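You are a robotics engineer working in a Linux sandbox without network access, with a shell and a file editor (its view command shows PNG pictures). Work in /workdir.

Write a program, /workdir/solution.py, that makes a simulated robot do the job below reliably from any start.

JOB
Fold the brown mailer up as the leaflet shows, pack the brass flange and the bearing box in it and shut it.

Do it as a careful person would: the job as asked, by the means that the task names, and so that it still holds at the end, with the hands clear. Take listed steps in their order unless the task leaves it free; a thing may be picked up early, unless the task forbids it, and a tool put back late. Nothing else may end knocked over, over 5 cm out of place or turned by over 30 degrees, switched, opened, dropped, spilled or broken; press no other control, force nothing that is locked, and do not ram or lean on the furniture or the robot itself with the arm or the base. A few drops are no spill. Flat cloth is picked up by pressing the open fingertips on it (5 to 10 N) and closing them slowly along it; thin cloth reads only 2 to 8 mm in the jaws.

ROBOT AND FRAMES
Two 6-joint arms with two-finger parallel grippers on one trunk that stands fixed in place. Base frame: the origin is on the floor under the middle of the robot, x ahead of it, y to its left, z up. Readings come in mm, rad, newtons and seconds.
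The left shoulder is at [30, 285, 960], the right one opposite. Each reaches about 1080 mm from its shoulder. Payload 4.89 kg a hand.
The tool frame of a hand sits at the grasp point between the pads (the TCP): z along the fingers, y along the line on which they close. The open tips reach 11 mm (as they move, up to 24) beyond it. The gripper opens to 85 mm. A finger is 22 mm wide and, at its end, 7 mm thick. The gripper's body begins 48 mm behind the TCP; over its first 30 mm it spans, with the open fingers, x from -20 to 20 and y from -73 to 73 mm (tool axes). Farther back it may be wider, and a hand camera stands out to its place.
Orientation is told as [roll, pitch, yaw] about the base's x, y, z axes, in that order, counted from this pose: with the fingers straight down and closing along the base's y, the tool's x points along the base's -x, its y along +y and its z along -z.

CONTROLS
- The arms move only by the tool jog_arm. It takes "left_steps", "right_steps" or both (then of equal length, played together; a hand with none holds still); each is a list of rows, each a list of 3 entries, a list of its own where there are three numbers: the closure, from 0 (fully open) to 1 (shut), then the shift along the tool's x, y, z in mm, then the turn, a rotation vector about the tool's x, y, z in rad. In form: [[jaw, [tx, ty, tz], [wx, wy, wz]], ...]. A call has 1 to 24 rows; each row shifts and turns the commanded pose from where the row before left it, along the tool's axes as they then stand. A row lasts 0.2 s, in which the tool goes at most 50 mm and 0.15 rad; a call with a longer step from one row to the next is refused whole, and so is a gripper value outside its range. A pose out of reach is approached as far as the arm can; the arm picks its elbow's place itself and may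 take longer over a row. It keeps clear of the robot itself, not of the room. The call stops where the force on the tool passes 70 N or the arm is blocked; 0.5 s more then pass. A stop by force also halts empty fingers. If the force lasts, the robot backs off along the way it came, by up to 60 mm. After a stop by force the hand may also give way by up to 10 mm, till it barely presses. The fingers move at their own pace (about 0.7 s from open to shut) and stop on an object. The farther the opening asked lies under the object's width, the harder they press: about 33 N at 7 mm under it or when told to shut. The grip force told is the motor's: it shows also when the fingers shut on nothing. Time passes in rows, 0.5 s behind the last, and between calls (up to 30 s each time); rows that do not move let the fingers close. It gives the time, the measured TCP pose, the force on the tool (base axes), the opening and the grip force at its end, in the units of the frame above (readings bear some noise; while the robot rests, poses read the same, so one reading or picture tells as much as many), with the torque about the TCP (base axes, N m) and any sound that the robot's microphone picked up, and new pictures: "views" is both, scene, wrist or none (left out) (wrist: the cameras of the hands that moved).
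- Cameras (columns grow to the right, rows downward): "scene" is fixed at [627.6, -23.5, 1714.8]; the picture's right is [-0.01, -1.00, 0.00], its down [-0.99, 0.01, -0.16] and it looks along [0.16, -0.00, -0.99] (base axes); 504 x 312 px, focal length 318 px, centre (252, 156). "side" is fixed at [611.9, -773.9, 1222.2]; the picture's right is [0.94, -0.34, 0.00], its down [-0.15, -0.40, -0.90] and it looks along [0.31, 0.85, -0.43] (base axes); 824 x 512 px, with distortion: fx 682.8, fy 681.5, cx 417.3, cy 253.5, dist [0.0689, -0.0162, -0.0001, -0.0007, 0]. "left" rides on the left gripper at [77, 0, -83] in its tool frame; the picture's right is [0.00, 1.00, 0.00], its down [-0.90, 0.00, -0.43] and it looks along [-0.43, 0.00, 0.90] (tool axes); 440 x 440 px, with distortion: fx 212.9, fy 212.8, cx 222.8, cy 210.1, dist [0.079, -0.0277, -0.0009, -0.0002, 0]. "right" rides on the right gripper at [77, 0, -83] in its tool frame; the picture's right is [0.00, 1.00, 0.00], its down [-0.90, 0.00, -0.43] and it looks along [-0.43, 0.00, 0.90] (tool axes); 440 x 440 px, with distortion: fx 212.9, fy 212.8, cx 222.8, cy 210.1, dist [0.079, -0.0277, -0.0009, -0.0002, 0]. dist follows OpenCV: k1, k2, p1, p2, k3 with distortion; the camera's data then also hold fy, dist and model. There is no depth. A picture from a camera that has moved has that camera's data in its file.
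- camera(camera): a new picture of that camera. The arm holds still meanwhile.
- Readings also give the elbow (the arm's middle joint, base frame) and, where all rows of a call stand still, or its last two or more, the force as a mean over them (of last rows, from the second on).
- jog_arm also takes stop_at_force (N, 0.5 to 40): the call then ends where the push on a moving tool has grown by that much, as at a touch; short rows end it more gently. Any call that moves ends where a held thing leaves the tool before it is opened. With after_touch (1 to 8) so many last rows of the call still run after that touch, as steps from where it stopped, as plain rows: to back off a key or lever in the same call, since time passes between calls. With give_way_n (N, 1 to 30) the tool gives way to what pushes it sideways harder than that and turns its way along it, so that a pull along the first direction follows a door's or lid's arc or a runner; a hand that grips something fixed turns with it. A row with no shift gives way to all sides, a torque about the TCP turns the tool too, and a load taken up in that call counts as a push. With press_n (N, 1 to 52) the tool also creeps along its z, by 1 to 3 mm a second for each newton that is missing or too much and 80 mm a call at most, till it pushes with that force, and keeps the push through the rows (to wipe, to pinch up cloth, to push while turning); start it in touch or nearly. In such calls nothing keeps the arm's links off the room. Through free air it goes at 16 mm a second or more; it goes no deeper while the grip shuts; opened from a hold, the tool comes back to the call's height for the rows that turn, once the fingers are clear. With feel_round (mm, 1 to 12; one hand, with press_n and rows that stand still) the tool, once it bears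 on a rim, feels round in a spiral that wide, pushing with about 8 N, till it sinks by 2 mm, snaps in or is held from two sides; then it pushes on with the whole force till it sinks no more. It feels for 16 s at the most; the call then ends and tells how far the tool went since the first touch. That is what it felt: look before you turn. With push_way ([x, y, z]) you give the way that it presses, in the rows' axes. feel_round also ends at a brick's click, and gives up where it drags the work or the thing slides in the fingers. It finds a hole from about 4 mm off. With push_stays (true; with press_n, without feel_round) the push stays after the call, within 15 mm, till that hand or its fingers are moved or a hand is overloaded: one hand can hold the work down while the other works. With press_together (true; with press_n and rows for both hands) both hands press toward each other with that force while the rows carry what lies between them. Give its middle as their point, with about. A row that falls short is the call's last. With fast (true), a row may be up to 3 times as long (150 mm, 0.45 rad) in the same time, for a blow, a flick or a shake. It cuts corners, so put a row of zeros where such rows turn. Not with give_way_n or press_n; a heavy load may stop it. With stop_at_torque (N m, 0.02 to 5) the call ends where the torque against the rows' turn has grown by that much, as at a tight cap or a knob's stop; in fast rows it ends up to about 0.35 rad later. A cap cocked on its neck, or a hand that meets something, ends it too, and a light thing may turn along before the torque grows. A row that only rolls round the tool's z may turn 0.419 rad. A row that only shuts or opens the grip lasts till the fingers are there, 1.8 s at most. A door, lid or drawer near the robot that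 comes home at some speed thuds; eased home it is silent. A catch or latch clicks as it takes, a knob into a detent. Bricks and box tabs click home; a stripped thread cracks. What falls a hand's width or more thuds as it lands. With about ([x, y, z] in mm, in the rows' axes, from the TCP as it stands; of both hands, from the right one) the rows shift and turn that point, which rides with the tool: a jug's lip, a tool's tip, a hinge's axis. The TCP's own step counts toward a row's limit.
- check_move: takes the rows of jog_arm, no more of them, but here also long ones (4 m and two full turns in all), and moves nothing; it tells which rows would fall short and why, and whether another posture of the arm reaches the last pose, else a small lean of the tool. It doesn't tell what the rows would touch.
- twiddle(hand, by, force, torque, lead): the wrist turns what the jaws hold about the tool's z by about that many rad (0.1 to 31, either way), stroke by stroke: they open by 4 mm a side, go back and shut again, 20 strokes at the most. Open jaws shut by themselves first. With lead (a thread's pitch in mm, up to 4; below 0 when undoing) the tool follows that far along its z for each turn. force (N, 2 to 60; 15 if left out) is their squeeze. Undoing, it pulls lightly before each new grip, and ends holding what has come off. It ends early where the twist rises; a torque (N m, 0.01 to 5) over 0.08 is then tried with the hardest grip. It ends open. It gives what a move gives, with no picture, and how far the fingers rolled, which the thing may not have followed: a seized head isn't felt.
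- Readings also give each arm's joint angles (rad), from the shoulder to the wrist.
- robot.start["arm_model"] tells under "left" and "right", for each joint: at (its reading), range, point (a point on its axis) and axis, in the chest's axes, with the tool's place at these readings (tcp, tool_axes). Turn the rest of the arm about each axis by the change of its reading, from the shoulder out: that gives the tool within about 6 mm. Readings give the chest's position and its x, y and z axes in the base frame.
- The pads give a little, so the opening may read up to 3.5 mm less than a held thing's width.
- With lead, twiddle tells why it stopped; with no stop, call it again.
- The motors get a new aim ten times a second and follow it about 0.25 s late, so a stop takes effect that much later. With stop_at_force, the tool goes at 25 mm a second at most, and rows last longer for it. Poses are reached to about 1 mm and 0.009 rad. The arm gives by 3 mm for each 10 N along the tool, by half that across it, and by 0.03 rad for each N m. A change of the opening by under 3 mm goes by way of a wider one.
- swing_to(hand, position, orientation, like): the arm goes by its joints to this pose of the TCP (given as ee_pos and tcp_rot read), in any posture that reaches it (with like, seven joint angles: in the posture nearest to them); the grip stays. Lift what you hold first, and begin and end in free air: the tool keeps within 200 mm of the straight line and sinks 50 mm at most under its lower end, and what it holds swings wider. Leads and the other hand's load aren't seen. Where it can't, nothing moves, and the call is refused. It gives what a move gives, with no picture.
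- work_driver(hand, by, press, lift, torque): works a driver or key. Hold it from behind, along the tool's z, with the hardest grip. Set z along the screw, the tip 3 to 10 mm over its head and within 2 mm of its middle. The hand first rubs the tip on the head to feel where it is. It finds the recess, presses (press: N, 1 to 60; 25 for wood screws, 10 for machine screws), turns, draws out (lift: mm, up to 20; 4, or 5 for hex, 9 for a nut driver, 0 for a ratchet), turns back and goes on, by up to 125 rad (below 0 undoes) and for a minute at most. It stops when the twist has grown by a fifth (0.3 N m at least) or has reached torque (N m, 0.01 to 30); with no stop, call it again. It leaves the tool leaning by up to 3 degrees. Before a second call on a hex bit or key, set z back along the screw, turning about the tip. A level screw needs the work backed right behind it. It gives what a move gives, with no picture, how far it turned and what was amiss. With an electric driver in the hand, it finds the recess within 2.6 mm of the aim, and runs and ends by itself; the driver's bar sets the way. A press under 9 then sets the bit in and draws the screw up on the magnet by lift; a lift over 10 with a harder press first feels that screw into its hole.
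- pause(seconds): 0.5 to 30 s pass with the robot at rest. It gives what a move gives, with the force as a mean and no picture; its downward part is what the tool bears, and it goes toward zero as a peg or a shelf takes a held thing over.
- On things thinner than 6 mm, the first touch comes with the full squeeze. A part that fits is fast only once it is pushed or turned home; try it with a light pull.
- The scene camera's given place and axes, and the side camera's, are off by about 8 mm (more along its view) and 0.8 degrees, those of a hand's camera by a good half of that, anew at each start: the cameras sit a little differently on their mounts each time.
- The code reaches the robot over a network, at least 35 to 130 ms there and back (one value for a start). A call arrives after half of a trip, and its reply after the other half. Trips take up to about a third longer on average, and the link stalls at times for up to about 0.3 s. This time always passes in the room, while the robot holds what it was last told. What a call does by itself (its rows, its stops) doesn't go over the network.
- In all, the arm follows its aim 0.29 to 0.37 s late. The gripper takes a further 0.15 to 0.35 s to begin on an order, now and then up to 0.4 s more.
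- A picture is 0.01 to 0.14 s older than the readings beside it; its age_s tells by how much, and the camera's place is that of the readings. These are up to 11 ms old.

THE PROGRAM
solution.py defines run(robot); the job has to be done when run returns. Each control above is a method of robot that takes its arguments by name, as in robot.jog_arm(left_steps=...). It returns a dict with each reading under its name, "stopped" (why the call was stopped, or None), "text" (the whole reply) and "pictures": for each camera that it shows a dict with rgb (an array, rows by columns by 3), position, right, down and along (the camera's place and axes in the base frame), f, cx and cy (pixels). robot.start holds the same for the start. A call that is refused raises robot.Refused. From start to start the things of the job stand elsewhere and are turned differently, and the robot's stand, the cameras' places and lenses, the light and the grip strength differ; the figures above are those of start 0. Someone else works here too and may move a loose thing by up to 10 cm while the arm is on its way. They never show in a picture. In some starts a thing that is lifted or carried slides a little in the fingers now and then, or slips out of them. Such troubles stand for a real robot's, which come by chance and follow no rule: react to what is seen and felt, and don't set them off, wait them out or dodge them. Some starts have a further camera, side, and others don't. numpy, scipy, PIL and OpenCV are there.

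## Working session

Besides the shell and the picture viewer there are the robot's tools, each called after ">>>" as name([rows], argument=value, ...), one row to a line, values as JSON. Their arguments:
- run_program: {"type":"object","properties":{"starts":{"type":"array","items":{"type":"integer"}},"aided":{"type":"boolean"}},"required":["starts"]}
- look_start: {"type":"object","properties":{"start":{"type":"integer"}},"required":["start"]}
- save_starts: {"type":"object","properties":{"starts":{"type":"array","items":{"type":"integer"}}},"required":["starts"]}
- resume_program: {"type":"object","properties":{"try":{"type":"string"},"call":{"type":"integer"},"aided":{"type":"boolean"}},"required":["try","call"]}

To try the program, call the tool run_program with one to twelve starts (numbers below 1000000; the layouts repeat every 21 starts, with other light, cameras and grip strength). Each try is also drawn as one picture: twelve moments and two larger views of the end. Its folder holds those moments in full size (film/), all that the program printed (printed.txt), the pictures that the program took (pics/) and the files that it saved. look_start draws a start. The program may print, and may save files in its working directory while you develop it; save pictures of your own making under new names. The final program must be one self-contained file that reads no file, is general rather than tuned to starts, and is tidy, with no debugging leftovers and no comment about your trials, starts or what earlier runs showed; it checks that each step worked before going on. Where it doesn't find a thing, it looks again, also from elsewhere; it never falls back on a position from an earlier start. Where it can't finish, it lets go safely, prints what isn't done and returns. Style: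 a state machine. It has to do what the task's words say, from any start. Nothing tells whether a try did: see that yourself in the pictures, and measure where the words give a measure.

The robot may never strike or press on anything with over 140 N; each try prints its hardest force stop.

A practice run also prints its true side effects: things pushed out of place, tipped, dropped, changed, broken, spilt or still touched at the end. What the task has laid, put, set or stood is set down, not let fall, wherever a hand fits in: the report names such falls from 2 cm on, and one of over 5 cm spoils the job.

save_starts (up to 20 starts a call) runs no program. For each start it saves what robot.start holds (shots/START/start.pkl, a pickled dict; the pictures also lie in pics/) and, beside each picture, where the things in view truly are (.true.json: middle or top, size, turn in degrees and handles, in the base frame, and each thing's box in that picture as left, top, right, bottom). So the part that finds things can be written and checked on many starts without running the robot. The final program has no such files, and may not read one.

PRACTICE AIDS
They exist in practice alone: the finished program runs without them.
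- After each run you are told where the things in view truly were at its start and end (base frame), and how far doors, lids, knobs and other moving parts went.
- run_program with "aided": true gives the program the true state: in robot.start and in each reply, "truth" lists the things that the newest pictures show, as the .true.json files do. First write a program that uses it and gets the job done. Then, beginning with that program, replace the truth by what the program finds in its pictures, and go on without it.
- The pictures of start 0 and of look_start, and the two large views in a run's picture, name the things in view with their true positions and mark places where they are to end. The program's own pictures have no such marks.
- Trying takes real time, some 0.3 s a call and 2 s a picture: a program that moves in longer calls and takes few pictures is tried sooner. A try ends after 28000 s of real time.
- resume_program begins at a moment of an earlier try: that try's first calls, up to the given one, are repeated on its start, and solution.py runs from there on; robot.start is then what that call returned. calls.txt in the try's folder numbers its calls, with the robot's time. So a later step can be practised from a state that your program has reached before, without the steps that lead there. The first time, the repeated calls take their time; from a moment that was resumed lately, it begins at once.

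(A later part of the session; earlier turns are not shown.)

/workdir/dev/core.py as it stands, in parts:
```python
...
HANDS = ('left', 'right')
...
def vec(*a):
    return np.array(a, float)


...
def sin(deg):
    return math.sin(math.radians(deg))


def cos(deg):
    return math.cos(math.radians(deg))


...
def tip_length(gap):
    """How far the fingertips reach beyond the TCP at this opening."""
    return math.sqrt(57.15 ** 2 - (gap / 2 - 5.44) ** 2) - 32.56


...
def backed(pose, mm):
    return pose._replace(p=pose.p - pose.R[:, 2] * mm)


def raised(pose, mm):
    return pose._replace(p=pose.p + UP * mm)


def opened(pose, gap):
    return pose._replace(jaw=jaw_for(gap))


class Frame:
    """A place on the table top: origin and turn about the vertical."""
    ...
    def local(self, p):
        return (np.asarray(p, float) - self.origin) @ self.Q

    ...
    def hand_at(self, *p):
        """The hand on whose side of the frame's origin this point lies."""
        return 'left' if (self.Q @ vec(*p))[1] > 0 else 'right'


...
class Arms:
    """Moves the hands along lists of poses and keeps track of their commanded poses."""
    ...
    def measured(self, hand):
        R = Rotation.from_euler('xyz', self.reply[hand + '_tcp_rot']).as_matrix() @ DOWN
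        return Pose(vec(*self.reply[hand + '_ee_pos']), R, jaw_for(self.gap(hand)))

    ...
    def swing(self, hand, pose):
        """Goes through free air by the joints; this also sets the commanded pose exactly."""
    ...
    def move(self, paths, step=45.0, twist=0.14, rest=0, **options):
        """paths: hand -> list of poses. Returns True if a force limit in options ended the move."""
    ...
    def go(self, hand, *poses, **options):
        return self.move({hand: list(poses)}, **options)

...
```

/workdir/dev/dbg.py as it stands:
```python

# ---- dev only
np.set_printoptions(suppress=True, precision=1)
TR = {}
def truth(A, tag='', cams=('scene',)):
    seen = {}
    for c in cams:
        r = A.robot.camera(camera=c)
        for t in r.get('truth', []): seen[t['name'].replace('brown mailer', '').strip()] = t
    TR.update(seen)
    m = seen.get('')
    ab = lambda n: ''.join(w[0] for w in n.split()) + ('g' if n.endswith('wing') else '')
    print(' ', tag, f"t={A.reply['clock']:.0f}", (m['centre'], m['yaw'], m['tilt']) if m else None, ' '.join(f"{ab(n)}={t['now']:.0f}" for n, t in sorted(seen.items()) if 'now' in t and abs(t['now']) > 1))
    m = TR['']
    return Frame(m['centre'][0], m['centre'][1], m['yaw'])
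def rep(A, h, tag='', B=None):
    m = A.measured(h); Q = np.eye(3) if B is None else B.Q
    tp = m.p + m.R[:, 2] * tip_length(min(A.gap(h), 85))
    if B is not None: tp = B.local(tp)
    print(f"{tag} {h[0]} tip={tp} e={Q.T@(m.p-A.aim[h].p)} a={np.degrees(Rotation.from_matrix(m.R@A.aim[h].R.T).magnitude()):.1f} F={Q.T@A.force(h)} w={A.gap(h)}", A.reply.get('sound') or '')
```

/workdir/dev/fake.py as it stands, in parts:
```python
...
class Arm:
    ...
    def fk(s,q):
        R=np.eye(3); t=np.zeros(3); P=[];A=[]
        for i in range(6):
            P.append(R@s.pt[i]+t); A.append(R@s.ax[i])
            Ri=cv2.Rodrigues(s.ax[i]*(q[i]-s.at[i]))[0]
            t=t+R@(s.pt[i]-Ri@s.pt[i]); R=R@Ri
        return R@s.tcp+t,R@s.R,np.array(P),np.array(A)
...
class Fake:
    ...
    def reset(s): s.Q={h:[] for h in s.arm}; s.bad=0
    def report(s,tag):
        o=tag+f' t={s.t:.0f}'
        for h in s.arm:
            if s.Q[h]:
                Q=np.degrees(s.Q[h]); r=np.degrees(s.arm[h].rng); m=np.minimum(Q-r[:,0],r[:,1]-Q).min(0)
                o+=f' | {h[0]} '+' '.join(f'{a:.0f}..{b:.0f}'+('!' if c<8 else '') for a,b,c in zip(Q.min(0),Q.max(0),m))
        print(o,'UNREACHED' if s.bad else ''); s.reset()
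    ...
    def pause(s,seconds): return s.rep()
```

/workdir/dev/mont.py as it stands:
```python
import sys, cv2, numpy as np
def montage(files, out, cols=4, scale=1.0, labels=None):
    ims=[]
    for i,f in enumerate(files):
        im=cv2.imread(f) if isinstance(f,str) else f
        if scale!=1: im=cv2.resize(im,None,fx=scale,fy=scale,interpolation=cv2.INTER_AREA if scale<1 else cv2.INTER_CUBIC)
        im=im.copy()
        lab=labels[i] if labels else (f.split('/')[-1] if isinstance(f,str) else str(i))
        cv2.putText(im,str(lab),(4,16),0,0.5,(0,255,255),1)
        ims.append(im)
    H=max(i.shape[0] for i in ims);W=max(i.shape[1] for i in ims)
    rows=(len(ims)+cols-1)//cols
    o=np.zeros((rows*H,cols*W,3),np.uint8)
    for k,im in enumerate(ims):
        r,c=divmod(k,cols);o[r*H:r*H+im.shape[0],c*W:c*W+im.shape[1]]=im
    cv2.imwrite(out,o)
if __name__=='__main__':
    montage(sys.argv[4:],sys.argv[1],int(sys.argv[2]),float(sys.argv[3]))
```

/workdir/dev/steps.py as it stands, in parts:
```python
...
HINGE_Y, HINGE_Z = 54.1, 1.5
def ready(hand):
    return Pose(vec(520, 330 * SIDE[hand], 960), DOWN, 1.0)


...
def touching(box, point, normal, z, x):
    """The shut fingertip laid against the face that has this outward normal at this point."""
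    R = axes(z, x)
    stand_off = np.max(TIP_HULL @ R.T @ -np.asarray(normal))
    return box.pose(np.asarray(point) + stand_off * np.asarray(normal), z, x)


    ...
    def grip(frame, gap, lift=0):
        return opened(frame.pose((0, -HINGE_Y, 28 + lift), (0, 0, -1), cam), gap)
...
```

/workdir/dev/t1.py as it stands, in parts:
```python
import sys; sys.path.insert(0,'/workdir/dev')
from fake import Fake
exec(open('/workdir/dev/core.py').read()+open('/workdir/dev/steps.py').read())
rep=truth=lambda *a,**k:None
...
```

View /workdir/view/a.png

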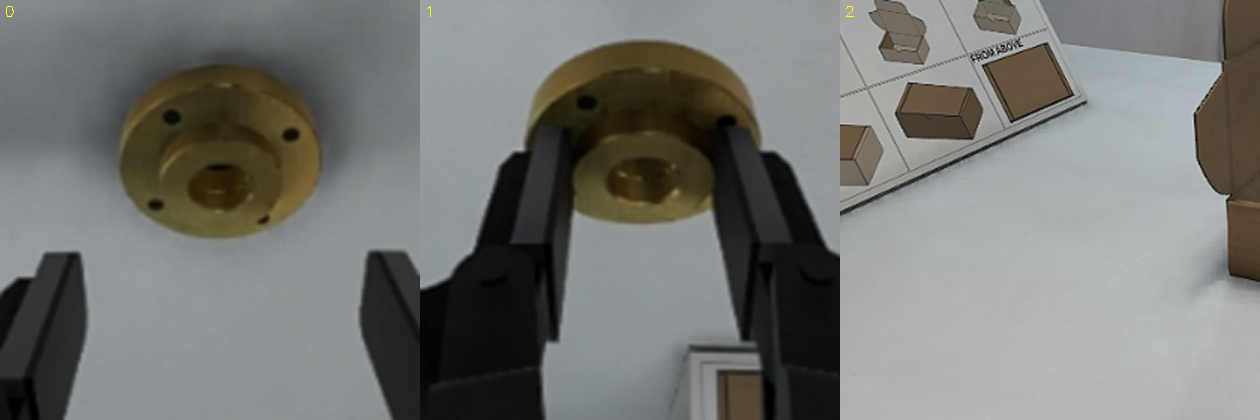

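```bash
cd /workdir && cat > dev/steps2.py <<'E'


class Lid:
    """The lid's plane: s runs from its hinge toward the tuck, n toward the inside."""

    def __init__(self, box, wall, angle):
        self.box = box
        self.hinge = vec(0, HINGE_Y + 59 * cos(wall), HINGE_Z + 59 * sin(wall))
        self.s, self.n = vec(0, cos(angle), sin(angle)), vec(0, -sin(angle), cos(angle))

    def point(self, x, s, n=0.0):
        return self.hinge + vec(x, 0, 0) + s * self.s + n * self.n


WING_X, LID_LENGTH = 77.0, 104.5


def fold_wings(arms, lid):
    box = lid.box
    ends = {box.hand_at(end, 0, 0): end for end in (-1, 1)}

    def both(*makers, **options):
        return arms.move({h: [make(end) for make in makers] for h, end in ends.items()}, **options)

    def pinch(angle, gap, back=0):
        def make(end):
            out = vec(end * cos(angle), 0, 0) + sin(angle) * lid.n
            pose = box.pose(lid.point(end * WING_X, 56) + 20 * out, -cos(40) * lid.s - sin(40) * out, out)
            return opened(backed(pose, back), gap)
        return make

    def straddle(x, gap, behind=4.5):
        def make(end):
            tip = lid.point(end * x, 62 + (x - 55) * 0.4, gap / 2 - behind)
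            return box.pose(tip, -cos(55) * lid.s - vec(end * sin(55), 0, 0), (end, 0, 0), gap)
        return make
    both(lambda end: opened(arms.aim[box.hand_at(end, 0, 0)], 30))
    for h, end in ends.items():
        arms.swing(h, pinch(0, 30, 110)(end))
    both(pinch(0, 30), step=25)
    both(pinch(0, 0), rest=2)
    for h in HANDS: rep(arms, h, 'pinch', box)
    both(*[pinch(a, 0) for a in np.linspace(0, 92, 13)[1:]], rest=2)
    for h in HANDS: rep(arms, h, 'turned', box)
    truth(arms, 'turned', ('side', 'scene'))
    both(pinch(80, 0), pinch(70, 0), pinch(60, 0), pinch(60, 24), rest=2)
    both(pinch(60, 24, 80), step=25)
    truth(arms, 'free', ('side', 'scene'))
    both(straddle(165, 30))
    both(straddle(125, 30), straddle(55, 30), step=12, rest=1)
    for h in HANDS: rep(arms, h, 'straddle', box)
    truth(arms, 'straddle', ('side', 'scene'))
    for gap in (22, 15):
        both(straddle(52, gap, 3), rest=3)
    both(straddle(52, 10, 1.5), rest=3)
    for h in HANDS: rep(arms, h, 'flat', box)
    truth(arms, 'flat', ('side', 'scene'))
    arms.reply = arms.robot.pause(seconds=4)
    both(straddle(52, 30), rest=3)
    both(straddle(120, 30), straddle(170, 30), step=15)
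    truth(arms, 'free', ('side', 'scene'))
    for h in HANDS:
        arms.swing(h, ready(h))
E
cat > dev/m6.py <<'E'

def run(robot):
    A = Arms(robot)
    B = truth(A, 'pushed')
    hand = 'right'
    z, cam = (0, sin(4), -cos(4)), (0, -1, 0)
    t = TR['brass flange']; I = Frame(*t['centre'][:2], -90)
    at = lambda F, x, h, gap, y=0: opened(F.pose((x, y, h), z, cam, 30), gap)
    A.go(hand, opened(A.aim[hand], 46))
    A.swing(hand, at(I, 0, 200, 46))
    A.go(hand, at(I, 0, 25, 46))
    print(A.go(hand, at(I, 0, 2, 46), step=3, stop_at_force=4)); rep(A, hand, 'disc', I)
    h = I.local(A.measured(hand).p)[2] - tip_length(30) + 1
    A.go(hand, at(I, 0, h, 46))
    A.grip(hand, 22, 3); rep(A, hand, 'hub', I); print(h)
    g = A.gap(hand)
    A.go(hand, at(I, 0, 60, 22), at(I, 0, 250, 22), at(B, 27, 250, 22, -30), at(B, 27, 110, 22, -15), at(B, 27, 70, 22, -2))
    A.go(hand, at(B, 27, h + 14, 22, 0), step=25)
    print(A.go(hand, at(B, 27, h - 1, 22, 0), step=3, stop_at_force=4)); rep(A, hand, 'down', B)
    A.grip(hand, g + 6, 3)
    A.go(hand, at(B, 27, 70, g + 6, -2), at(B, 27, 130, g + 6, -40), at(B, 100, 200, g + 6, -100), step=25)
    A.swing(hand, ready(hand))
    B = truth(A, 'packed', ('scene', 'side')); print(B.local(TR['bearing box']['centre']), B.local(TR['brass flange']['centre']))
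    fold_wings(A, Lid(B, 86, 86.5))
    B = truth(A, 'wings', ('scene', 'side'))
E
cat > dev/t2.py <<'E'
import sys; sys.path.insert(0,'/workdir/dev')
from fake import Fake
exec(open('/workdir/dev/core.py').read()+open('/workdir/dev/steps.py').read()+open('/workdir/dev/steps2.py').read())
rep=truth=lambda *a,**k:None
for ex in (550,690):
    F=Fake(); A=Arms(F); B=Frame(ex+60,0,-90)
    fold_wings(A,Lid(B,86,86)); F.report(f'{ex} wings')
E
python3 dev/t2.py; cat dev/core.py dev/dbg.py dev/steps.py dev/steps2.py dev/m6.py > solution.py; grep -n "" runs/032_start8/calls.txt | sed -n 262,275p
```

```text
550 wings t=32 | l -10..25 0..37 94..123 111..181 35..106 -106..22 | r -10..25 0..37 94..123 103..181 35..106 -106..22 
690 wings t=32 | l -8..20 0..51 64..117 100..170 35..103 -103..18 | r -8..20 0..51 64..117 100..170 35..103 -103..18 
262:262 461.0 s jog_arm
263:263 462.4 s jog_arm
264:264 462.5 s camera
265:265 462.6 s camera
266:266 464.2 s jog_arm
267:267 465.8 s jog_arm
268:268 467.7 s jog_arm
269:269 471.1 s jog_arm
270:270 472.6 s swing_to
271:271 472.7 s camera
272:272 472.9 s camera
273:273 474.4 s jog_arm
274:274 475.8 s swing_to
275:275 477.3 s jog_arm
```

>>> resume_program(try="032_start8", call=270, aided=true)

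```text
start 8: the program ran to its end; ended at 543 s after 45 calls; force stops 0; side effects: none; picture: runs/033_start8/film.png
truly, at the start (base frame, mm): brown mailer middle [761.0, -11.0, 741.0], turned -74.0 degrees; brass flange middle [670.0, -281.0, 748.0], turned 34.0 degrees; brown mailer inside top [765.0, -9.0, 743.0], turned -74.0 degrees; bearing box middle [901.0, 258.0, 749.0], turned 98.0 degrees; brown mailer left inner wall middle [710.0, 165.0, 741.0], turned to 0.0 degrees (shut 90.0, open 0.0); brown mailer left wall top middle [719.0, 134.0, 741.0], turned to 0.0 degrees (shut 90.0, open 0.0); brown mailer left outer wall middle [728.0, 103.0, 741.0], turned to -0.0 degrees (shut 90.0, open 0.0); brown mailer left front ear middle [652.0, 70.0, 741.0], turned to -0.0 degrees (shut 90.0, open 0.0); brown mailer left back ear middle [810.0, 117.0, 741.0], turned to 0.0 degrees (shut 90.0, open 0.0); brown mailer front wall middle [682.0, -34.0, 741.0], turned to 0.0 degrees (shut 90.0, open 0.0); brown mailer left lid wing middle [893.0, 131.0, 741.0], turned to 0.0 degrees (shut 90.0, open 0.0); brown mailer right front ear middle [713.0, -138.0, 741.0], turned to -0.0 degrees (shut 90.0, open 0.0); brown mailer back wall middle [842.0, 13.0, 741.0], turned to -0.0 degrees (shut 90.0, open 0.0); brown mailer right inner wall middle [813.0, -186.0, 741.0], turned to 0.0 degrees (shut 90.0, open 0.0); brown mailer right wall top middle [804.0, -155.0, 741.0], turned to 0.0 degrees (shut 90.0, open 0.0); brown mailer right outer wall middle [795.0, -124.0, 741.0], turned to -0.0 degrees (shut 90.0, open 0.0)
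truly, at the end (base frame, mm): brown mailer middle [639.0, 2.0, 741.0], turned -89.0 degrees; brass flange middle [639.0, -25.0, 751.0], turned 35.0 degrees; brown mailer inside top [643.0, 2.0, 743.0], turned -89.0 degrees; bearing box middle [641.0, 38.0, 752.0], turned 91.0 degrees; brown mailer left wall top middle [638.0, 87.0, 800.0], turned to 92.3 degrees (shut 90.0, open 0.0); brown mailer right wall top middle [640.0, -84.0, 800.0], turned to 91.8 degrees (shut 90.0, open 0.0); brown mailer left lid wing middle [681.0, 76.0, 855.0], turned to 99.6 degrees (shut 90.0, open 0.0); brown mailer right lid wing middle [682.0, -71.0, 855.0], turned to 98.9 degrees (shut 90.0, open 0.0); brown mailer left outer wall middle [638.0, 90.0, 771.0], turned to 89.5 degrees (shut 90.0, open 0.0); brown mailer right outer wall middle [640.0, -87.0, 771.0], turned to 89.5 degrees (shut 90.0, open 0.0); brown mailer left inner wall middle [638.0, 83.0, 771.0], turned to 87.0 degrees (shut 90.0, open 0.0); brown mailer right inner wall middle [640.0, -80.0, 771.0], turned to 87.5 degrees (shut 90.0, open 0.0); brown mailer right back ear middle [673.0, -83.0, 771.0], turned to 89.4 degrees (shut 90.0, open 0.0); brown mailer tuck flap middle [709.0, 3.0, 930.0], turned to 0.8 degrees (shut 90.0, open 0.0); brown mailer front wall middle [585.0, 1.0, 771.0], turned to 89.4 degrees (shut 90.0, open 0.0); brown mailer lid middle [703.0, 2.0, 853.0], turned to -0.7 degrees (shut 90.0, open 0.0)
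truly, parts that move: brown mailer left inner wall turns from 90 (shut) to 0 (open) degrees: 0 at the start, 0 to 87 on the way, 87 at the end; brown mailer left wall top turns from 90 (shut) to 0 (open) degrees: 0 at the start, 0 to 92.4 on the way, 92.3 at the end; brown mailer left outer wall turns from 90 (shut) to 0 (open) degrees: -0 at the start, -0 to 89.5 on the way, 89.5 at the end; brown mailer left front ear turns from 90 (shut) to 0 (open) degrees: -0 at the start, -0 to 89.5 on the way, 89.5 at the end; brown mailer left back ear turns from 90 (shut) to 0 (open) degrees: 0 at the start, 0 to 89.4 on the way, 89.4 at the end; brown mailer front wall turns from 90 (shut) to 0 (open) degrees: 0 at the start, 0 to 89.4 on the way, 89.4 at the end; brown mailer left lid wing turns from 90 (shut) to 0 (open) degrees: 0 at the start, 0 to 167.8 on the way, 99.6 at the end; brown mailer right front ear turns from 90 (shut) to 0 (open) degrees: -0 at the start, -0 to -0 on the way, -0 at the end
  pushed t=473 ([640.0, 1.0, 741.0], -90.0, 0) lbe=89 lfe=90 liw=87 low=90 lwt=92 rbe=89 riw=88 row=90 rwt=92
STOP stopped in row 8 (right hand): the force on the tool changed by as much as was asked; the commanded pose now lies on the row's line, as far along as the tool got
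True
disc r tip=[ 0.3 -0.6 10.1] e=[0. 0. 0.] a=0.0 F=[-0.3  0.9  0.7] w=46.0 
hub r tip=[ 0.2 -0.6 10.8] e=[ 0.2 -0.6  1.5] a=0.1 F=[-0.4 -1.1  3.2] w=32.2 
9.115267326927508
STOP stopped in row 5 (right hand): the force on the tool changed by as much as was asked; the commanded pose now lies on the row's line, as far along as the tool got
True
down r tip=[26.4  0.5 13.6] e=[0. 0. 0.] a=0.0 F=[ 0.2  0.3 -1.8] w=32.2 
  packed t=496 ([640.0, 1.0, 741.0], -90.0, 0) lbe=89 lfe=90 liw=87 low=90 lwt=92 rbe=89 riw=88 row=90 rwt=92
[-36.   3.  12.] [26.  2. 11.]
pinch l tip=[-96.3  63.4 116.4] e=[0.6 1.8 0.2] a=0.2 F=[ 1.4 -1.2  0.2] w=3.1 
pinch r tip=[ 97.1  62.4 114.5] e=[ 0.2  0.8 -1.7] a=0.2 F=[-0.1 -0.8  0.5] w=2.8 
turned l tip=[-75.4  41.5 118.2] e=[ 1.  -0.3  0.8] a=0.2 F=[2.  1.6 2.9] w=2.8 
turned r tip=[ 77.2  40.8 116.5] e=[ 0.9 -1.  -0.9] a=0.3 F=[-2.3 -0.9 -2.4] w=3.3 
  turned t=510 ([639.0, 0.0, 742.0], -90.0, 0) lbe=89 liw=87 llwg=92 low=90 lwt=92 rbe=89 riw=88 rlwg=92 row=90 rwt=92
  free t=515 ([639.0, 1.0, 741.0], -90.0, 0) lfe=90 liw=87 llwg=47 low=90 lwt=92 rbe=89 riw=88 rlwg=47 row=90 rwt=92
straddle l tip=[-54.   51.  122.8] e=[ 1.1 -0.5  0. ] a=0.3 F=[-1.5 -0.1 -0.5] w=29.9 
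straddle r tip=[ 54.6  50.9 123.9] e=[-0.4 -0.6  1. ] a=0.2 F=[2.2 0.3 0.5] w=29.8 
  straddle t=521 ([639.0, 1.0, 741.0], -90.0, 0) lbe=89 liw=87 llwg=137 low=90 lwt=92 rbe=89 riw=88 rlwg=136 row=90 rwt=92
flat l tip=[-51.9  57.6 121.2] e=[ 0.1 -0.8  0.1] a=0.3 F=[-0.2  0.8 -0.9] w=9.7 
flat r tip=[ 52.   58.1 122.3] e=[-0.  -0.4  1.1] a=0.3 F=[0.4 0.5 0.2] w=9.8 
  flat t=528 ([638.0, 1.0, 741.0], -90.0, 0) lbe=89 liw=87 llwg=168 low=90 lwt=92 rbe=89 riw=88 rlwg=167 row=90 rwt=92
  free t=537 ([639.0, 2.0, 741.0], -89.0, 0) lbe=89 liw=87 llwg=100 low=90 lwt=92 rbe=89 riw=88 rlwg=99 row=90 rwt=92
  wings t=543 ([639.0, 2.0, 741.0], -89.0, 0) lbe=89 lfe=90 liw=87 llwg=100 low=90 lwt=92 rbe=89 riw=88 rlwg=99 row=90 rwt=92
```

```bash
cd /workdir && cat >> dev/steps2.py <<'E'


def crease_tuck(arms, box, wall, angle, hand):
    lid = Lid(box, wall, angle)
    cam = (1 if hand == box.hand_at(1, 0, 0) else -1, 0, 0)

    def pinch(fold, gap, back=0, down=0):
        out = cos(fold) * lid.s + sin(fold) * lid.n
        return opened(raised(backed(box.pose(lid.point(0, LID_LENGTH) + 14 * out, -out, cam), back), -down), gap)
    arms.go(hand, opened(arms.aim[hand], 34))
    arms.go(hand, raised(arms.aim[hand], 60))
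    arms.swing(hand, pinch(0, 34, 75))
    arms.go(hand, pinch(0, 34), step=20)
    arms.grip(hand, 0)
    rep(arms, hand, 'pinch', box)
    arms.go(hand, pinch(0, 0, 0, 2.5), rest=1)
    rep(arms, hand, 'load', box)
    top = 158 - angle
    arms.go(hand, *[pinch(a, 0, 0, 2.5) for a in np.linspace(0, top, 12)[1:]], rest=2)
    rep(arms, hand, 'turned', box); truth(arms, 'turned', ('side',))
    arms.reply = arms.robot.pause(seconds=3)
    arms.go(hand, *[pinch(a, 0, 0, 1) for a in np.linspace(top, 42, 5)[1:]], pinch(42, 24), rest=2)
    arms.go(hand, pinch(42, 24, 70), step=20)
    truth(arms, 'free', ('side',))


def shut_lid(arms, box, wall, angle, hand):
    cam = (1 if hand == box.hand_at(1, 0, 0) else -1, 0, 0)

    def astride(angle, lean, gap, fold=None, below=None, clear=0):
        lid = Lid(box, wall, angle)
        if below is None:
            below = gap * sin(lean) - (1.5 + (gap * cos(lean) - 1.5) * cos(fold)) / sin(fold)
        across = cos(lean) * lid.n + sin(lean) * lid.s
        tip = lid.point(0, LID_LENGTH - below, -1.5 - clear) + across * gap / 2
        return box.pose(tip, sin(lean) * lid.n - cos(lean) * lid.s, cam, gap)
    arms.go(hand, astride(angle, 0, 26, below=-75, clear=3))
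    arms.go(hand, astride(angle, 0, 26, below=-40, clear=3), astride(angle, 0, 26, below=-4, clear=3), step=10)
    rep(arms, hand, 'over', box); truth(arms, 'over', ('side',))
    arms.go(hand, astride(angle, 0, 38, below=-4, clear=2), rest=2)
    arms.go(hand, astride(angle, 0, 38, 106, clear=1), step=5, rest=1)
    rep(arms, hand, 'in', box); truth(arms, 'in', ('side',))
    for part in ((angle, 110), (110, 135), (135, 150), (150, 158)):
        arms.go(hand, *[astride(a, min(45, max(0, a - 90)), 38, 106) for a in np.linspace(*part, 7)[1:]], step=10, rest=1)
        rep(arms, hand, 'down', box); truth(arms, f'down {part[1]}', ('side',))
    arms.go(hand, astride(158, 56, 44, below=28), astride(158, 68, 50, below=16), step=8, twist=0.06, rest=2)
    rep(arms, hand, 'let', box); truth(arms, 'let', ('side',))
    arms.go(hand, *[astride(a, a - 90, 50, below=16) for a in (164, 170, 176)], step=8)
    rep(arms, hand, 'near', box); truth(arms, 'near', ('side',))
    print(arms.go(hand, astride(180, 90, 50, below=16), astride(186, 96, 50, below=16), step=3, stop_at_force=10))
    arms.reply = arms.robot.pause(seconds=5)
    rep(arms, hand, 'home', box); truth(arms, 'home', ('side',))
    arms.go(hand, raised(arms.aim[hand], 15), step=3)
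    arms.go(hand, raised(arms.aim[hand], 100))
    truth(arms, 'free', ('side',))
    arms.swing(hand, ready(hand))
E
cat > dev/m7.py <<'E'

def run(robot):
    A = Arms(robot)
    B = truth(A, 'wings', ('scene', 'side'))
    crease_tuck(A, B, 86, 85.5, 'right')
    B = truth(A, 'tuck', ('scene', 'side'))
    shut_lid(A, B, 86, 86 + TR['lid']['now'], 'right')
    A.reply = robot.pause(seconds=20)
    B = truth(A, 'end', ('scene', 'side'))
E
cat >> dev/t2.py <<'E'
    crease_tuck(A,B,86,86,'right'); F.report('tuck')
    shut_lid(A,B,86,86,'right'); F.report('lid')
E
python3 dev/t2.py; cat dev/core.py dev/dbg.py dev/steps.py dev/steps2.py dev/m7.py > solution.py; tail -5 runs/033_start8/calls.txt
```

```text
550 wings t=32 | l -10..25 0..37 94..123 111..181 35..106 -106..22 | r -10..25 0..37 94..123 103..181 35..106 -106..22 
tuck t=46 | r -6..36 -3..45 56..117 90..215 88..123 -75..-6 
False
lid t=72 | r -6..32 0..39 60..117 93..158 88..105 -67..-6 
690 wings t=32 | l -8..20 0..51 64..117 100..170 35..103 -103..18 | r -8..20 0..51 64..117 100..170 35..103 -103..18 
tuck t=46 | r -6..28 -3..71 -4..117! 64..205 89..116 -79..-6 UNREACHED
False
lid t=72 | r -6..26 0..70 0..117! 66..149 89..103 -70..-6 UNREACHED
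311 536.8 s camera
312 539.7 s swing_to
313 542.7 s swing_to
314 542.8 s camera
315 542.9 s camera
```

>>> resume_program(try="033_start8", call=313, aided=true)

```text
start 8: the program ran to its end; ended at 620 s after 44 calls; force stops 0; side effects: none; picture: runs/034_start8/film.png
truly, at the start (base frame, mm): brown mailer middle [761.0, -11.0, 741.0], turned -74.0 degrees; brass flange middle [670.0, -281.0, 748.0], turned 34.0 degrees; brown mailer inside top [765.0, -9.0, 743.0], turned -74.0 degrees; bearing box middle [901.0, 258.0, 749.0], turned 98.0 degrees; brown mailer left inner wall middle [710.0, 165.0, 741.0], turned to 0.0 degrees (shut 90.0, open 0.0); brown mailer left wall top middle [719.0, 134.0, 741.0], turned to 0.0 degrees (shut 90.0, open 0.0); brown mailer left outer wall middle [728.0, 103.0, 741.0], turned to -0.0 degrees (shut 90.0, open 0.0); brown mailer left front ear middle [652.0, 70.0, 741.0], turned to -0.0 degrees (shut 90.0, open 0.0); brown mailer left back ear middle [810.0, 117.0, 741.0], turned to 0.0 degrees (shut 90.0, open 0.0); brown mailer front wall middle [682.0, -34.0, 741.0], turned to 0.0 degrees (shut 90.0, open 0.0); brown mailer left lid wing middle [893.0, 131.0, 741.0], turned to 0.0 degrees (shut 90.0, open 0.0); brown mailer right front ear middle [713.0, -138.0, 741.0], turned to -0.0 degrees (shut 90.0, open 0.0); brown mailer back wall middle [842.0, 13.0, 741.0], turned to -0.0 degrees (shut 90.0, open 0.0); brown mailer right inner wall middle [813.0, -186.0, 741.0], turned to 0.0 degrees (shut 90.0, open 0.0); brown mailer right wall top middle [804.0, -155.0, 741.0], turned to 0.0 degrees (shut 90.0, open 0.0); brown mailer right outer wall middle [795.0, -124.0, 741.0], turned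 to -0.0 degrees (shut 90.0, open 0.0)
truly, at the end (base frame, mm): brown mailer middle [651.0, 3.0, 741.0], turned -89.0 degrees; brass flange middle [648.0, -24.0, 751.0], turned 34.0 degrees; brown mailer inside top [655.0, 3.0, 743.0], turned -89.0 degrees; bearing box middle [651.0, 39.0, 752.0], turned 91.0 degrees; brown mailer left wall top middle [651.0, 88.0, 800.0], turned to 92.2 degrees (shut 90.0, open 0.0); brown mailer left lid wing middle [648.0, 76.0, 814.0], turned to 99.3 degrees (shut 90.0, open 0.0); brown mailer right wall top middle [652.0, -83.0, 800.0], turned to 91.7 degrees (shut 90.0, open 0.0); brown mailer left front ear middle [620.0, 87.0, 770.0], turned to 89.5 degrees (shut 90.0, open 0.0); brown mailer right lid wing middle [649.0, -71.0, 814.0], turned to 98.7 degrees (shut 90.0, open 0.0); brown mailer left outer wall middle [651.0, 91.0, 771.0], turned to 89.5 degrees (shut 90.0, open 0.0); brown mailer right outer wall middle [652.0, -86.0, 771.0], turned to 89.5 degrees (shut 90.0, open 0.0); brown mailer left inner wall middle [651.0, 84.0, 771.0], turned to 87.1 degrees (shut 90.0, open 0.0); brown mailer right inner wall middle [652.0, -79.0, 771.0], turned to 87.6 degrees (shut 90.0, open 0.0); brown mailer tuck flap middle [593.0, 2.0, 864.0], turned to 29.0 degrees (shut 90.0, open 0.0); brown mailer lid middle [661.0, 3.0, 831.0], turned to 53.3 degrees (shut 90.0, open 0.0); brown mailer front wall middle [597.0, 2.0, 771.0], turned to 89.3 degrees (shut 90.0, open 0.0)
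truly, parts that move: brown mailer left inner wall turns from 90 (shut) to 0 (open) degrees: 0 at the start, 0 to 87.1 on the way, 87.1 at the end; brown mailer left wall top turns from 90 (shut) to 0 (open) degrees: 0 at the start, 0 to 92.4 on the way, 92.2 at the end; brown mailer left outer wall turns from 90 (shut) to 0 (open) degrees: -0 at the start, -0 to 89.5 on the way, 89.5 at the end; brown mailer left front ear turns from 90 (shut) to 0 (open) degrees: -0 at the start, -0 to 89.5 on the way, 89.5 at the end; brown mailer left back ear turns from 90 (shut) to 0 (open) degrees: 0 at the start, 0 to 0 on the way, 0 at the end; brown mailer front wall turns from 90 (shut) to 0 (open) degrees: 0 at the start, 0 to 89.4 on the way, 89.3 at the end; brown mailer left lid wing turns from 90 (shut) to 0 (open) degrees: 0 at the start, 0 to 167.8 on the way, 99.3 at the end; brown mailer right front ear turns from 90 (shut) to 0 (open) degrees: -0 at the start, -0 to -0 on the way, -0 at the end
=87 llwg=99 low=90 lwt=92 l=1 riw=88 rlwg=99 row=90 rwt=92 tf=35
  tuck t=563 ([654.0, 3.0, 741.0], -89.0, 0) bw=86 fw=89 liw=87 llwg=99 low=90 lwt=92 l=1 riw=88 rlwg=99 row=90 rwt=92 tf=35
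over r tip=[ -0.9  55.5 169.8] e=[-0.9  0.5  0.7] a=0.1 F=[-0.4  0.5  3.6] w=25.6 
  over t=568 ([654.0, 3.0, 741.0], -89.0, 0) bw=87 liw=87 llwg=99 low=90 lwt=92 l=10 rbe=89 riw=88 rlwg=99 row=90 rwt=92 tf=41
in r tip=[ -0.4  47.9 157.3] e=[-0.4  1.6  0.6] a=0.2 F=[-0.2  1.4  1.7] w=37.9 
  in t=571 ([653.0, 3.0, 741.0], -89.0, 0) bw=91 fw=89 liw=87 llwg=99 low=90 lwt=92 l=16 riw=88 rlwg=99 row=90 rwt=92 tf=35
down r tip=[  1.   13.7 139.5] e=[1.  1.6 0.4] a=0.2 F=[-0.7  1.5  1.4] w=37.6 
  down 110 t=573 ([651.0, 3.0, 741.0], -89.0, 0) bw=91 fw=89 liw=87 llwg=99 low=90 lwt=92 l=37 riw=88 rlwg=99 row=90 rwt=92 tf=35
down r tip=[ -0.3 -11.2 111.9] e=[-0.2 -0.5 -0.3] a=0.2 F=[0.9 1.  1.1] w=37.9 
  down 135 t=576 ([651.0, 3.0, 741.0], -89.0, 0) bw=91 fw=89 lfe=90 liw=87 llwg=99 low=90 lwt=92 l=58 riw=88 rlwg=99 rwt=92 tf=35
down r tip=[  0.2 -21.4  92.6] e=[ 0.2  0.3 -0.1] a=0.2 F=[-0.2  0.8  1.4] w=37.9 
  down 150 t=578 ([651.0, 3.0, 741.0], -89.0, 0) bw=91 fw=89 lfe=90 liw=87 llwg=99 lwt=92 l=74 riw=88 rlwg=99 row=90 rwt=92 tf=35
down r tip=[  0.3 -25.3  81.6] e=[0.4 0.  0.3] a=0.2 F=[ 0.1 -0.1  1.6] w=37.9 
  down 158 t=580 ([651.0, 3.0, 741.0], -89.0, 0) bw=91 fw=89 lfe=90 liw=87 llwg=99 lwt=92 l=82 riw=88 rlwg=99 row=90 rwt=92 tf=35
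let r tip=[  0.1 -48.3  95.6] e=[ 0.1 -0.   0.7] a=0.1 F=[ 0.5 -0.   0.6] w=50.1 
  let t=583 ([651.0, 3.0, 741.0], -89.0, 0) bw=91 fw=89 lfe=90 liw=87 llwg=99 lwt=92 l=66 riw=88 rlwg=99 row=90 rwt=92 tf=35
near r tip=[ -0.5 -54.8  67.9] e=[-0.5  0.2 -0.2] a=0.1 F=[-0.7  0.5  1.3] w=50.1 
  near t=585 ([651.0, 3.0, 741.0], -89.0, 0) fw=89 lfe=90 liw=87 llwg=99 low=90 lwt=92 l=84 riw=88 rlwg=99 row=90 rwt=92 tf=35
STOP stopped in row 7 (right hand): the force on the tool changed by as much as was asked; the commanded pose now lies on the row's line, as far along as the tool got
True
home r tip=[ -0.2 -54.2  64.1] e=[ 0.4 -0.7  0.8] a=0.4 F=[-2.1 -1.5  3.9] w=50.1 
  home t=593 ([651.0, 3.0, 741.0], -89.0, 0) fw=89 lfe=90 liw=87 llwg=99 low=90 lwt=92 l=87 riw=88 rlwg=99 row=90 rwt=92 tf=26
  free t=596 ([651.0, 3.0, 741.0], -89.0, 0) fw=89 lfe=90 liw=87 llwg=99 low=90 lwt=92 l=53 riw=88 rlwg=99 row=90 rwt=92 tf=29
  end t=619 ([651.0, 3.0, 741.0], -89.0, 0) fw=89 lfe=90 liw=87 llwg=99 low=90 lwt=92 l=53 riw=88 rlwg=99 row=90 rwt=92 tf=29
```

```bash
cd /workdir && head -12 runs/034_start8/printed.txt | cut -c1-200; python3 -c "
import cv2,sys,glob
sys.path.insert(0,'dev')
from mont import montage
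fs=sorted(glob.glob('runs/034_start8/pics/*side.png'))[-14:-6]
montage([cv2.imread(f)[130:480,230:560] for f in fs],'view/a.png',4,1,[f[-12:] for f in fs])
"
```

```text
  wings t=543 ([639.0, 2.0, 741.0], -89.0, 0) fw=89 lfe=90 liw=87 llwg=100 low=90 lwt=92 rbe=89 riw=88 rlwg=99 row=90 rwt=92
pinch r tip=[  0.4  67.6 178. ] e=[ 0.4  0.1 -0.3] a=0.2 F=[-0.1  0.6 -0.2] w=2.8 
load r tip=[  0.4  67.8 178. ] e=[0.4 0.3 2.2] a=0.2 F=[-0.  -0.9  3.7] w=2.8 
turned r tip=[ -0.8  53.3 169.8] e=[-0.7 -0.3  2.5] a=0.4 F=[-1.3 -0.6  5.7] w=2.8 
  turned t=556 ([654.0, 3.0, 741.0], -89.0, 0) bw=86 fw=89 liw=87 llwg=99 low=90 lwt=92 l=8 rbe=89 riw=88 rlwg=99 rwt=92 tf=64
  free t=563 ([654.0, 3.0, 741.0], -89.0, 0) bw=86 fw=89 liw=87 llwg=99 low=90 lwt=92 l=1 riw=88 rlwg=99 row=90 rwt=92 tf=35
  tuck t=563 ([654.0, 3.0, 741.0], -89.0, 0) bw=86 fw=89 liw=87 llwg=99 low=90 lwt=92 l=1 riw=88 rlwg=99 row=90 rwt=92 tf=35
over r tip=[ -0.9  55.5 169.8] e=[-0.9  0.5  0.7] a=0.1 F=[-0.4  0.5  3.6] w=25.6 
  over t=568 ([654.0, 3.0, 741.0], -89.0, 0) bw=87 liw=87 llwg=99 low=90 lwt=92 l=10 rbe=89 riw=88 rlwg=99 row=90 rwt=92 tf=41
in r tip=[ -0.4  47.9 157.3] e=[-0.4  1.6  0.6] a=0.2 F=[-0.2  1.4  1.7] w=37.9 
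  in t=571 ([653.0, 3.0, 741.0], -89.0, 0) bw=91 fw=89 liw=87 llwg=99 low=90 lwt=92 l=16 riw=88 rlwg=99 row=90 rwt=92 tf=35
down r tip=[  1.   13.7 139.5] e=[1.  1.6 0.4] a=0.2 F=[-0.7  1.5  1.4] w=37.6 
```

View /workdir/view/a.png

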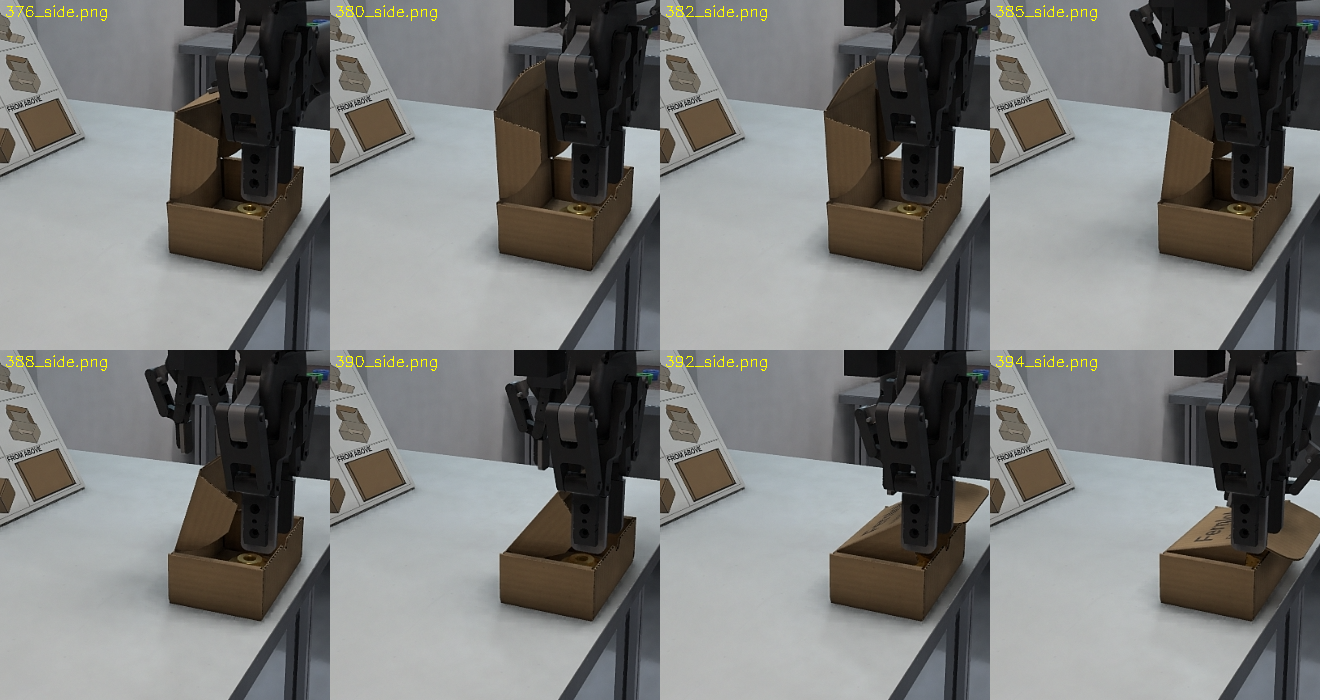

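```bash
cd /workdir && cat > dev/t3.py <<'E'
import sys; sys.path.insert(0,'/workdir/dev')
from fake import Fake
exec(open('/workdir/dev/core.py').read()+open('/workdir/dev/steps.py').read()+open('/workdir/dev/steps2.py').read())
F=Fake(); print(np.degrees(F.arm['right'].rng).round(), F.arm['right'].pt.round())
for ex in (550,620,690):
  for y in (0,-60):
    F=Fake(); A=Arms(F); B=Frame(ex+58,y,-90); lid=Lid(B,86,86)
    def pinch(fold, back=0):
        out = cos(fold) * lid.s + sin(fold) * lid.n
        return backed(B.pose(lid.point(0, LID_LENGTH) + 14 * out, -out, (1,0,0)), back)
    A.swing('right',pinch(0)); F.reset()
    A.go('right',pinch(0,50),pinch(0)); F.report(f'{ex} {y} in')
    A.go('right',*[pinch(a) for a in range(0,106,5)]); F.report(f'{ex} {y} fold'); print('   wrist', F.arm['right'].fk(F.q['right'])[2][2:].round().tolist())
    for az,cam,x in ((12,(0,-1,0),-35),(25,(0,1,0),0),(40,(0,0,1),0)):
        F=Fake(); A=Arms(F)
        A.swing('left',B.pose((x,68,25),(sin(55)*cos(az),-sin(55)*sin(az),-cos(55)),cam)); F.report(f'   stop {az}')
E
python3 dev/t3.py
```

```text
[[-170.  170.]
 [ -95.  112.]
 [   2.  164.]
 [ -66.  273.]
 [-170.  170.]
 [-175.  175.]] [[  60. -420.  960.]
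 [  64. -282.  960.]
 [  65. -413. 1385.]
 [ 447. -424. 1297.]
 [ 450. -297. 1297.]
 [ 550. -300. 1197.]]
550 0 in t=3 | r 23..23 38..39 60..65 94..101 88..88 -67..-67 
550 0 fold t=8 | r 23..37 30..68 65..107 101..261 88..127 -98..-64 
   wrist [[373.0, -178.0, 1116.0], [493.0, -88.0, 754.0], [417.0, 14.0, 754.0], [496.0, -0.0, 870.0]]
   stop 12 t=2 | l 3..3 49..49 91..91 128..128 36..36 -8..-8 
   stop 25 t=2 | l 7..7 53..53 77..77 107..107 39..39 165..165 
   stop 40 t=2 | l 9..9 60..60 61..61 84..84 46..46 43..43 
550 -60 in t=3 | r 19..19 33..35 67..73 97..104 89..89 -71..-71 
550 -60 fold t=8 | r 19..31 26..66 73..114 104..267! 89..121 -97..-69 
   wrist [[390.0, -213.0, 1130.0], [483.0, -157.0, 754.0], [417.0, -49.0, 754.0], [496.0, -60.0, 870.0]]
   stop 12 t=2 | l 8..8 52..52 88..88 134..134 35..35 0..0 
   stop 25 t=2 | l 12..12 56..56 73..73 111..111 37..37 172..172! 
   stop 40 t=2 | l 13..13 63..63 55..55 85..85 43..43 48..48 
620 0 in t=3 | r 21..21 49..49 41..49 86..94 89..89 -69..-69 
620 0 fold t=8 | r 21..33 36..71 49..98 94..254 89..123 -97..-66 
   wrist [[395.0, -197.0, 1096.0], [556.0, -95.0, 754.0], [487.0, 12.0, 754.0], [566.0, -0.0, 870.0]]
   stop 12 t=2 | l 3..3 55..55 77..77 119..119 36..36 -9..-9 
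   stop 25 t=2 | l 6..6 61..61 60..60 97..97 39..39 165..165 
   stop 40 t=2 | l 8..8 71..71 37..37 71..71 46..46 43..43 
620 -60 in t=3 | r 17..17 43..44 51..57 90..97 89..89 -73..-73 
620 -60 fold t=8 | r 17..27 32..69 57..105 97..259 89..117 -96..-71 
   wrist [[409.0, -233.0, 1114.0], [545.0, -163.0, 753.0], [487.0, -50.0, 753.0], [566.0, -60.0, 870.0]]
   stop 12 t=2 | l 8..8 58..58 73..73 125..125 35..35 -1..-1 
   stop 25 t=2 | l 11..11 64..64 56..56 100..100 37..37 171..171! 
   stop 40 t=2 | l 12..12 75..75 29..29 71..71 44..44 47..47 
690 0 in t=3 | r 20..20 66..83 -21..12! 59..74 89..89 -70..-70 UNREACHED
690 0 fold t=8 | r 20..29 83..141! -87..-21! 56..175 89..119 -96..-69 
   wrist [[293.0, -282.0, 633.0], [619.0, -100.0, 754.0], [557.0, 11.0, 754.0], [636.0, -0.0, 870.0]]
   stop 12 t=2 | l 3..3 63..63 59..59 109..109 36..36 -9..-9 
   stop 25 t=2 | l 6..6 72..72 37..37 84..84 39..39 164..164 
   stop 40 t=2 | l 7..7 86..86 5..5! 54..54 46..46 42..42 UNREACHED
690 -60 in t=3 | r 16..16 56..57 26..36 79..88 89..89 -74..-74 
690 -60 fold t=8 | r 16..24 39..72 36..94 88..251 89..114 -95..-73 
   wrist [[427.0, -249.0, 1091.0], [609.0, -167.0, 753.0], [557.0, -52.0, 753.0], [636.0, -60.0, 870.0]]
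   stop 12 t=2 | l 7..7 66..66 55..55 114..114 35..35 -2..-2 
   stop 25 t=2 | l 10..10 76..76 29..29 85..85 38..38 170..170! 
   stop 40 t=2 | l 11..11 97..97 -16..-16! 47..47 44..44 47..47 UNREACHED
```

```bash
cd /workdir && python3 - <<'E'
s=open('dev/steps2.py').read()
s=s[:s.index('def crease_tuck')]
s+='''def back_stop(box, wall, hand):
    """The way of a fingertip to the top of the back wall, where it keeps the mailer from sliding away."""
    end = 1 if hand == box.hand_at(1, 0, 0) else -1
    outward = vec(0, sin(wall), -cos(wall))
    spot = vec(30 * end, HINGE_Y, HINGE_Z) + 50 * vec(0, cos(wall), sin(wall)) + 1.5 * outward
    stop = touching(box, spot, outward, (-end * sin(58) * cos(22), -sin(58) * sin(22), -cos(58)), (0, -1, 0))
    behind = stop._replace(p=stop.p + box.Q @ (10 * outward))
    return [backed(behind, 130), behind, stop]


def crease_tuck(arms, box, wall, angle, hand):
    lid = Lid(box, wall, angle)
    cam = (1 if hand == box.hand_at(1, 0, 0) else -1, 0, 0)

    def pinch(fold, gap, back=0, down=0):
        out = cos(fold) * lid.s + sin(fold) * lid.n
        return opened(raised(backed(box.pose(lid.point(0, LID_LENGTH) + 14 * out, -out, cam), back), -down), gap)
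    arms.go(hand, opened(arms.aim[hand], 34))
    arms.go(hand, raised(arms.aim[hand], 60))
    arms.swing(hand, pinch(0, 34, 60))
    arms.go(hand, pinch(0, 34), step=20)
    arms.grip(hand, 0)
    rep(arms, hand, 'pinch', box)
    arms.go(hand, pinch(0, 0, 0, 2.5), rest=1)
    top = 182 - angle
    arms.go(hand, *[pinch(a, 0, 0, 2.5) for a in np.linspace(0, top, 14)[1:]], rest=2)
    rep(arms, hand, 'turned', box); truth(arms, 'turned', ('side',))
    arms.go(hand, *[pinch(a, 0, 0, 1) for a in np.linspace(top, 56, 6)[1:]], pinch(56, 24), rest=2)
    arms.go(hand, pinch(56, 24, 60), step=20)
    truth(arms, 'free', ('side',))


def shut_lid(arms, box, wall, angle, hand):
    cam = (1 if hand == box.hand_at(1, 0, 0) else -1, 0, 0)

    def on_lid(angle, below, gap, clear=0, lean=None):
        """The far fingertip on the lid, this far below the tuck's crease."""
        lid = Lid(box, wall, angle)
        lean = angle - 90 if lean is None else lean
        across = cos(lean) * lid.n + sin(lean) * lid.s
        tip = lid.point(0, LID_LENGTH - below, -1.5 - clear) + across * gap / 2
        return box.pose(tip, sin(lean) * lid.n - cos(lean) * lid.s, cam, gap)

    def astride(angle, below, fold, along):
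        """Also the near fingertip on the tuck, which stands at this fold."""
        ds, dn = below + along * cos(fold) + 1.5 * sin(fold), 1.5 + along * sin(fold) - 1.5 * cos(fold)
        return on_lid(angle, below, math.hypot(ds, dn), lean=math.degrees(math.atan2(ds, dn)))
    arms.go(hand, on_lid(angle, -55, 62, 6, 0))
    arms.go(hand, on_lid(angle, -55, 62, 6, 0), on_lid(angle, 16, 62, 6, 0), step=20)
    arms.go(hand, *[on_lid(a, 16, 62) for a in np.linspace(90, 138, 8)], step=15, rest=1)
    rep(arms, hand, 'low', box); truth(arms, 'low', ('side',))
    for p in ((20, 60, 42), (22, 80, 39), (24, 96, 36), (26, 110, 32)):
        arms.go(hand, astride(140, *p), step=6, twist=0.06, rest=1)
        rep(arms, hand, f'fold {p[1]}', box); truth(arms, 'fold', ('side',))
    gap = 85 * (1 - arms.aim[hand].jaw)
    for p in ((146, 27, 110, 31.2), (151, 29, 110, 29.5), (158, 31, 108, 26)):
        arms.go(hand, opened(astride(*p), gap), step=5, twist=0.06, rest=1)
        rep(arms, hand, f'down {p[0]}', box); truth(arms, 'down', ('side',))
    arms.go(hand, on_lid(159, 28, 44, lean=56), on_lid(160, 16, 50), step=8, twist=0.06, rest=2)
    rep(arms, hand, 'let', box); truth(arms, 'let', ('side',))
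    arms.go(hand, *[on_lid(a, 16, 50) for a in (165, 170, 176)], step=8)
    rep(arms, hand, 'near', box); truth(arms, 'near', ('side',))
    arms.go(hand, on_lid(180, 16, 50), on_lid(184, 16, 50), step=3)
    arms.reply = arms.robot.pause(seconds=5)
    rep(arms, hand, 'home', box); truth(arms, 'home', ('side',))
    arms.go(hand, raised(arms.aim[hand], 15), step=3)
    arms.go(hand, raised(arms.aim[hand], 100))
    truth(arms, 'free', ('side',))
    arms.swing(hand, ready(hand))
'''
open('dev/steps2.py','w').write(s)
E
cat > dev/m7.py <<'E'

def run(robot):
    A = Arms(robot)
    B = truth(A, 'wings', ('scene', 'side'))
    way = back_stop(B, 86, 'left')
    A.go('left', opened(A.aim['left'], 0)); A.swing('left', way[0]); A.go('left', way[1], step=30); A.go('left', way[2], step=5)
    rep(A, 'left', 'stop', B)
    crease_tuck(A, B, 86, 85.5, 'right')
    shut_lid(A, B, 86, 86, 'right')
    A.go('left', *way[::-1], step=20); A.swing('left', ready('left'))
    A.reply = robot.pause(seconds=20)
    B = truth(A, 'end', ('scene', 'side'))
E
python3 - <<'E'
s=open('/workdir/dev/dbg.py').read()
s=s.replace("if 'now' in t and abs(t['now']) > 1))","if 'now' in t and abs(t['now']) > 1 and ab(n) not in HIDE))").replace("TR = {}","TR = {}\nHIDE = set()")
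open('/workdir/dev/dbg.py','w').write(s)
E
sed -i "s/^def run(robot):/HIDE.update('lbe lfe rbe rfe liw riw low row lwt rwt'.split())\ndef run(robot):/" dev/m7.py
cat dev/core.py dev/dbg.py dev/steps.py dev/steps2.py dev/m7.py > solution.py
```

```text
(no output)
```

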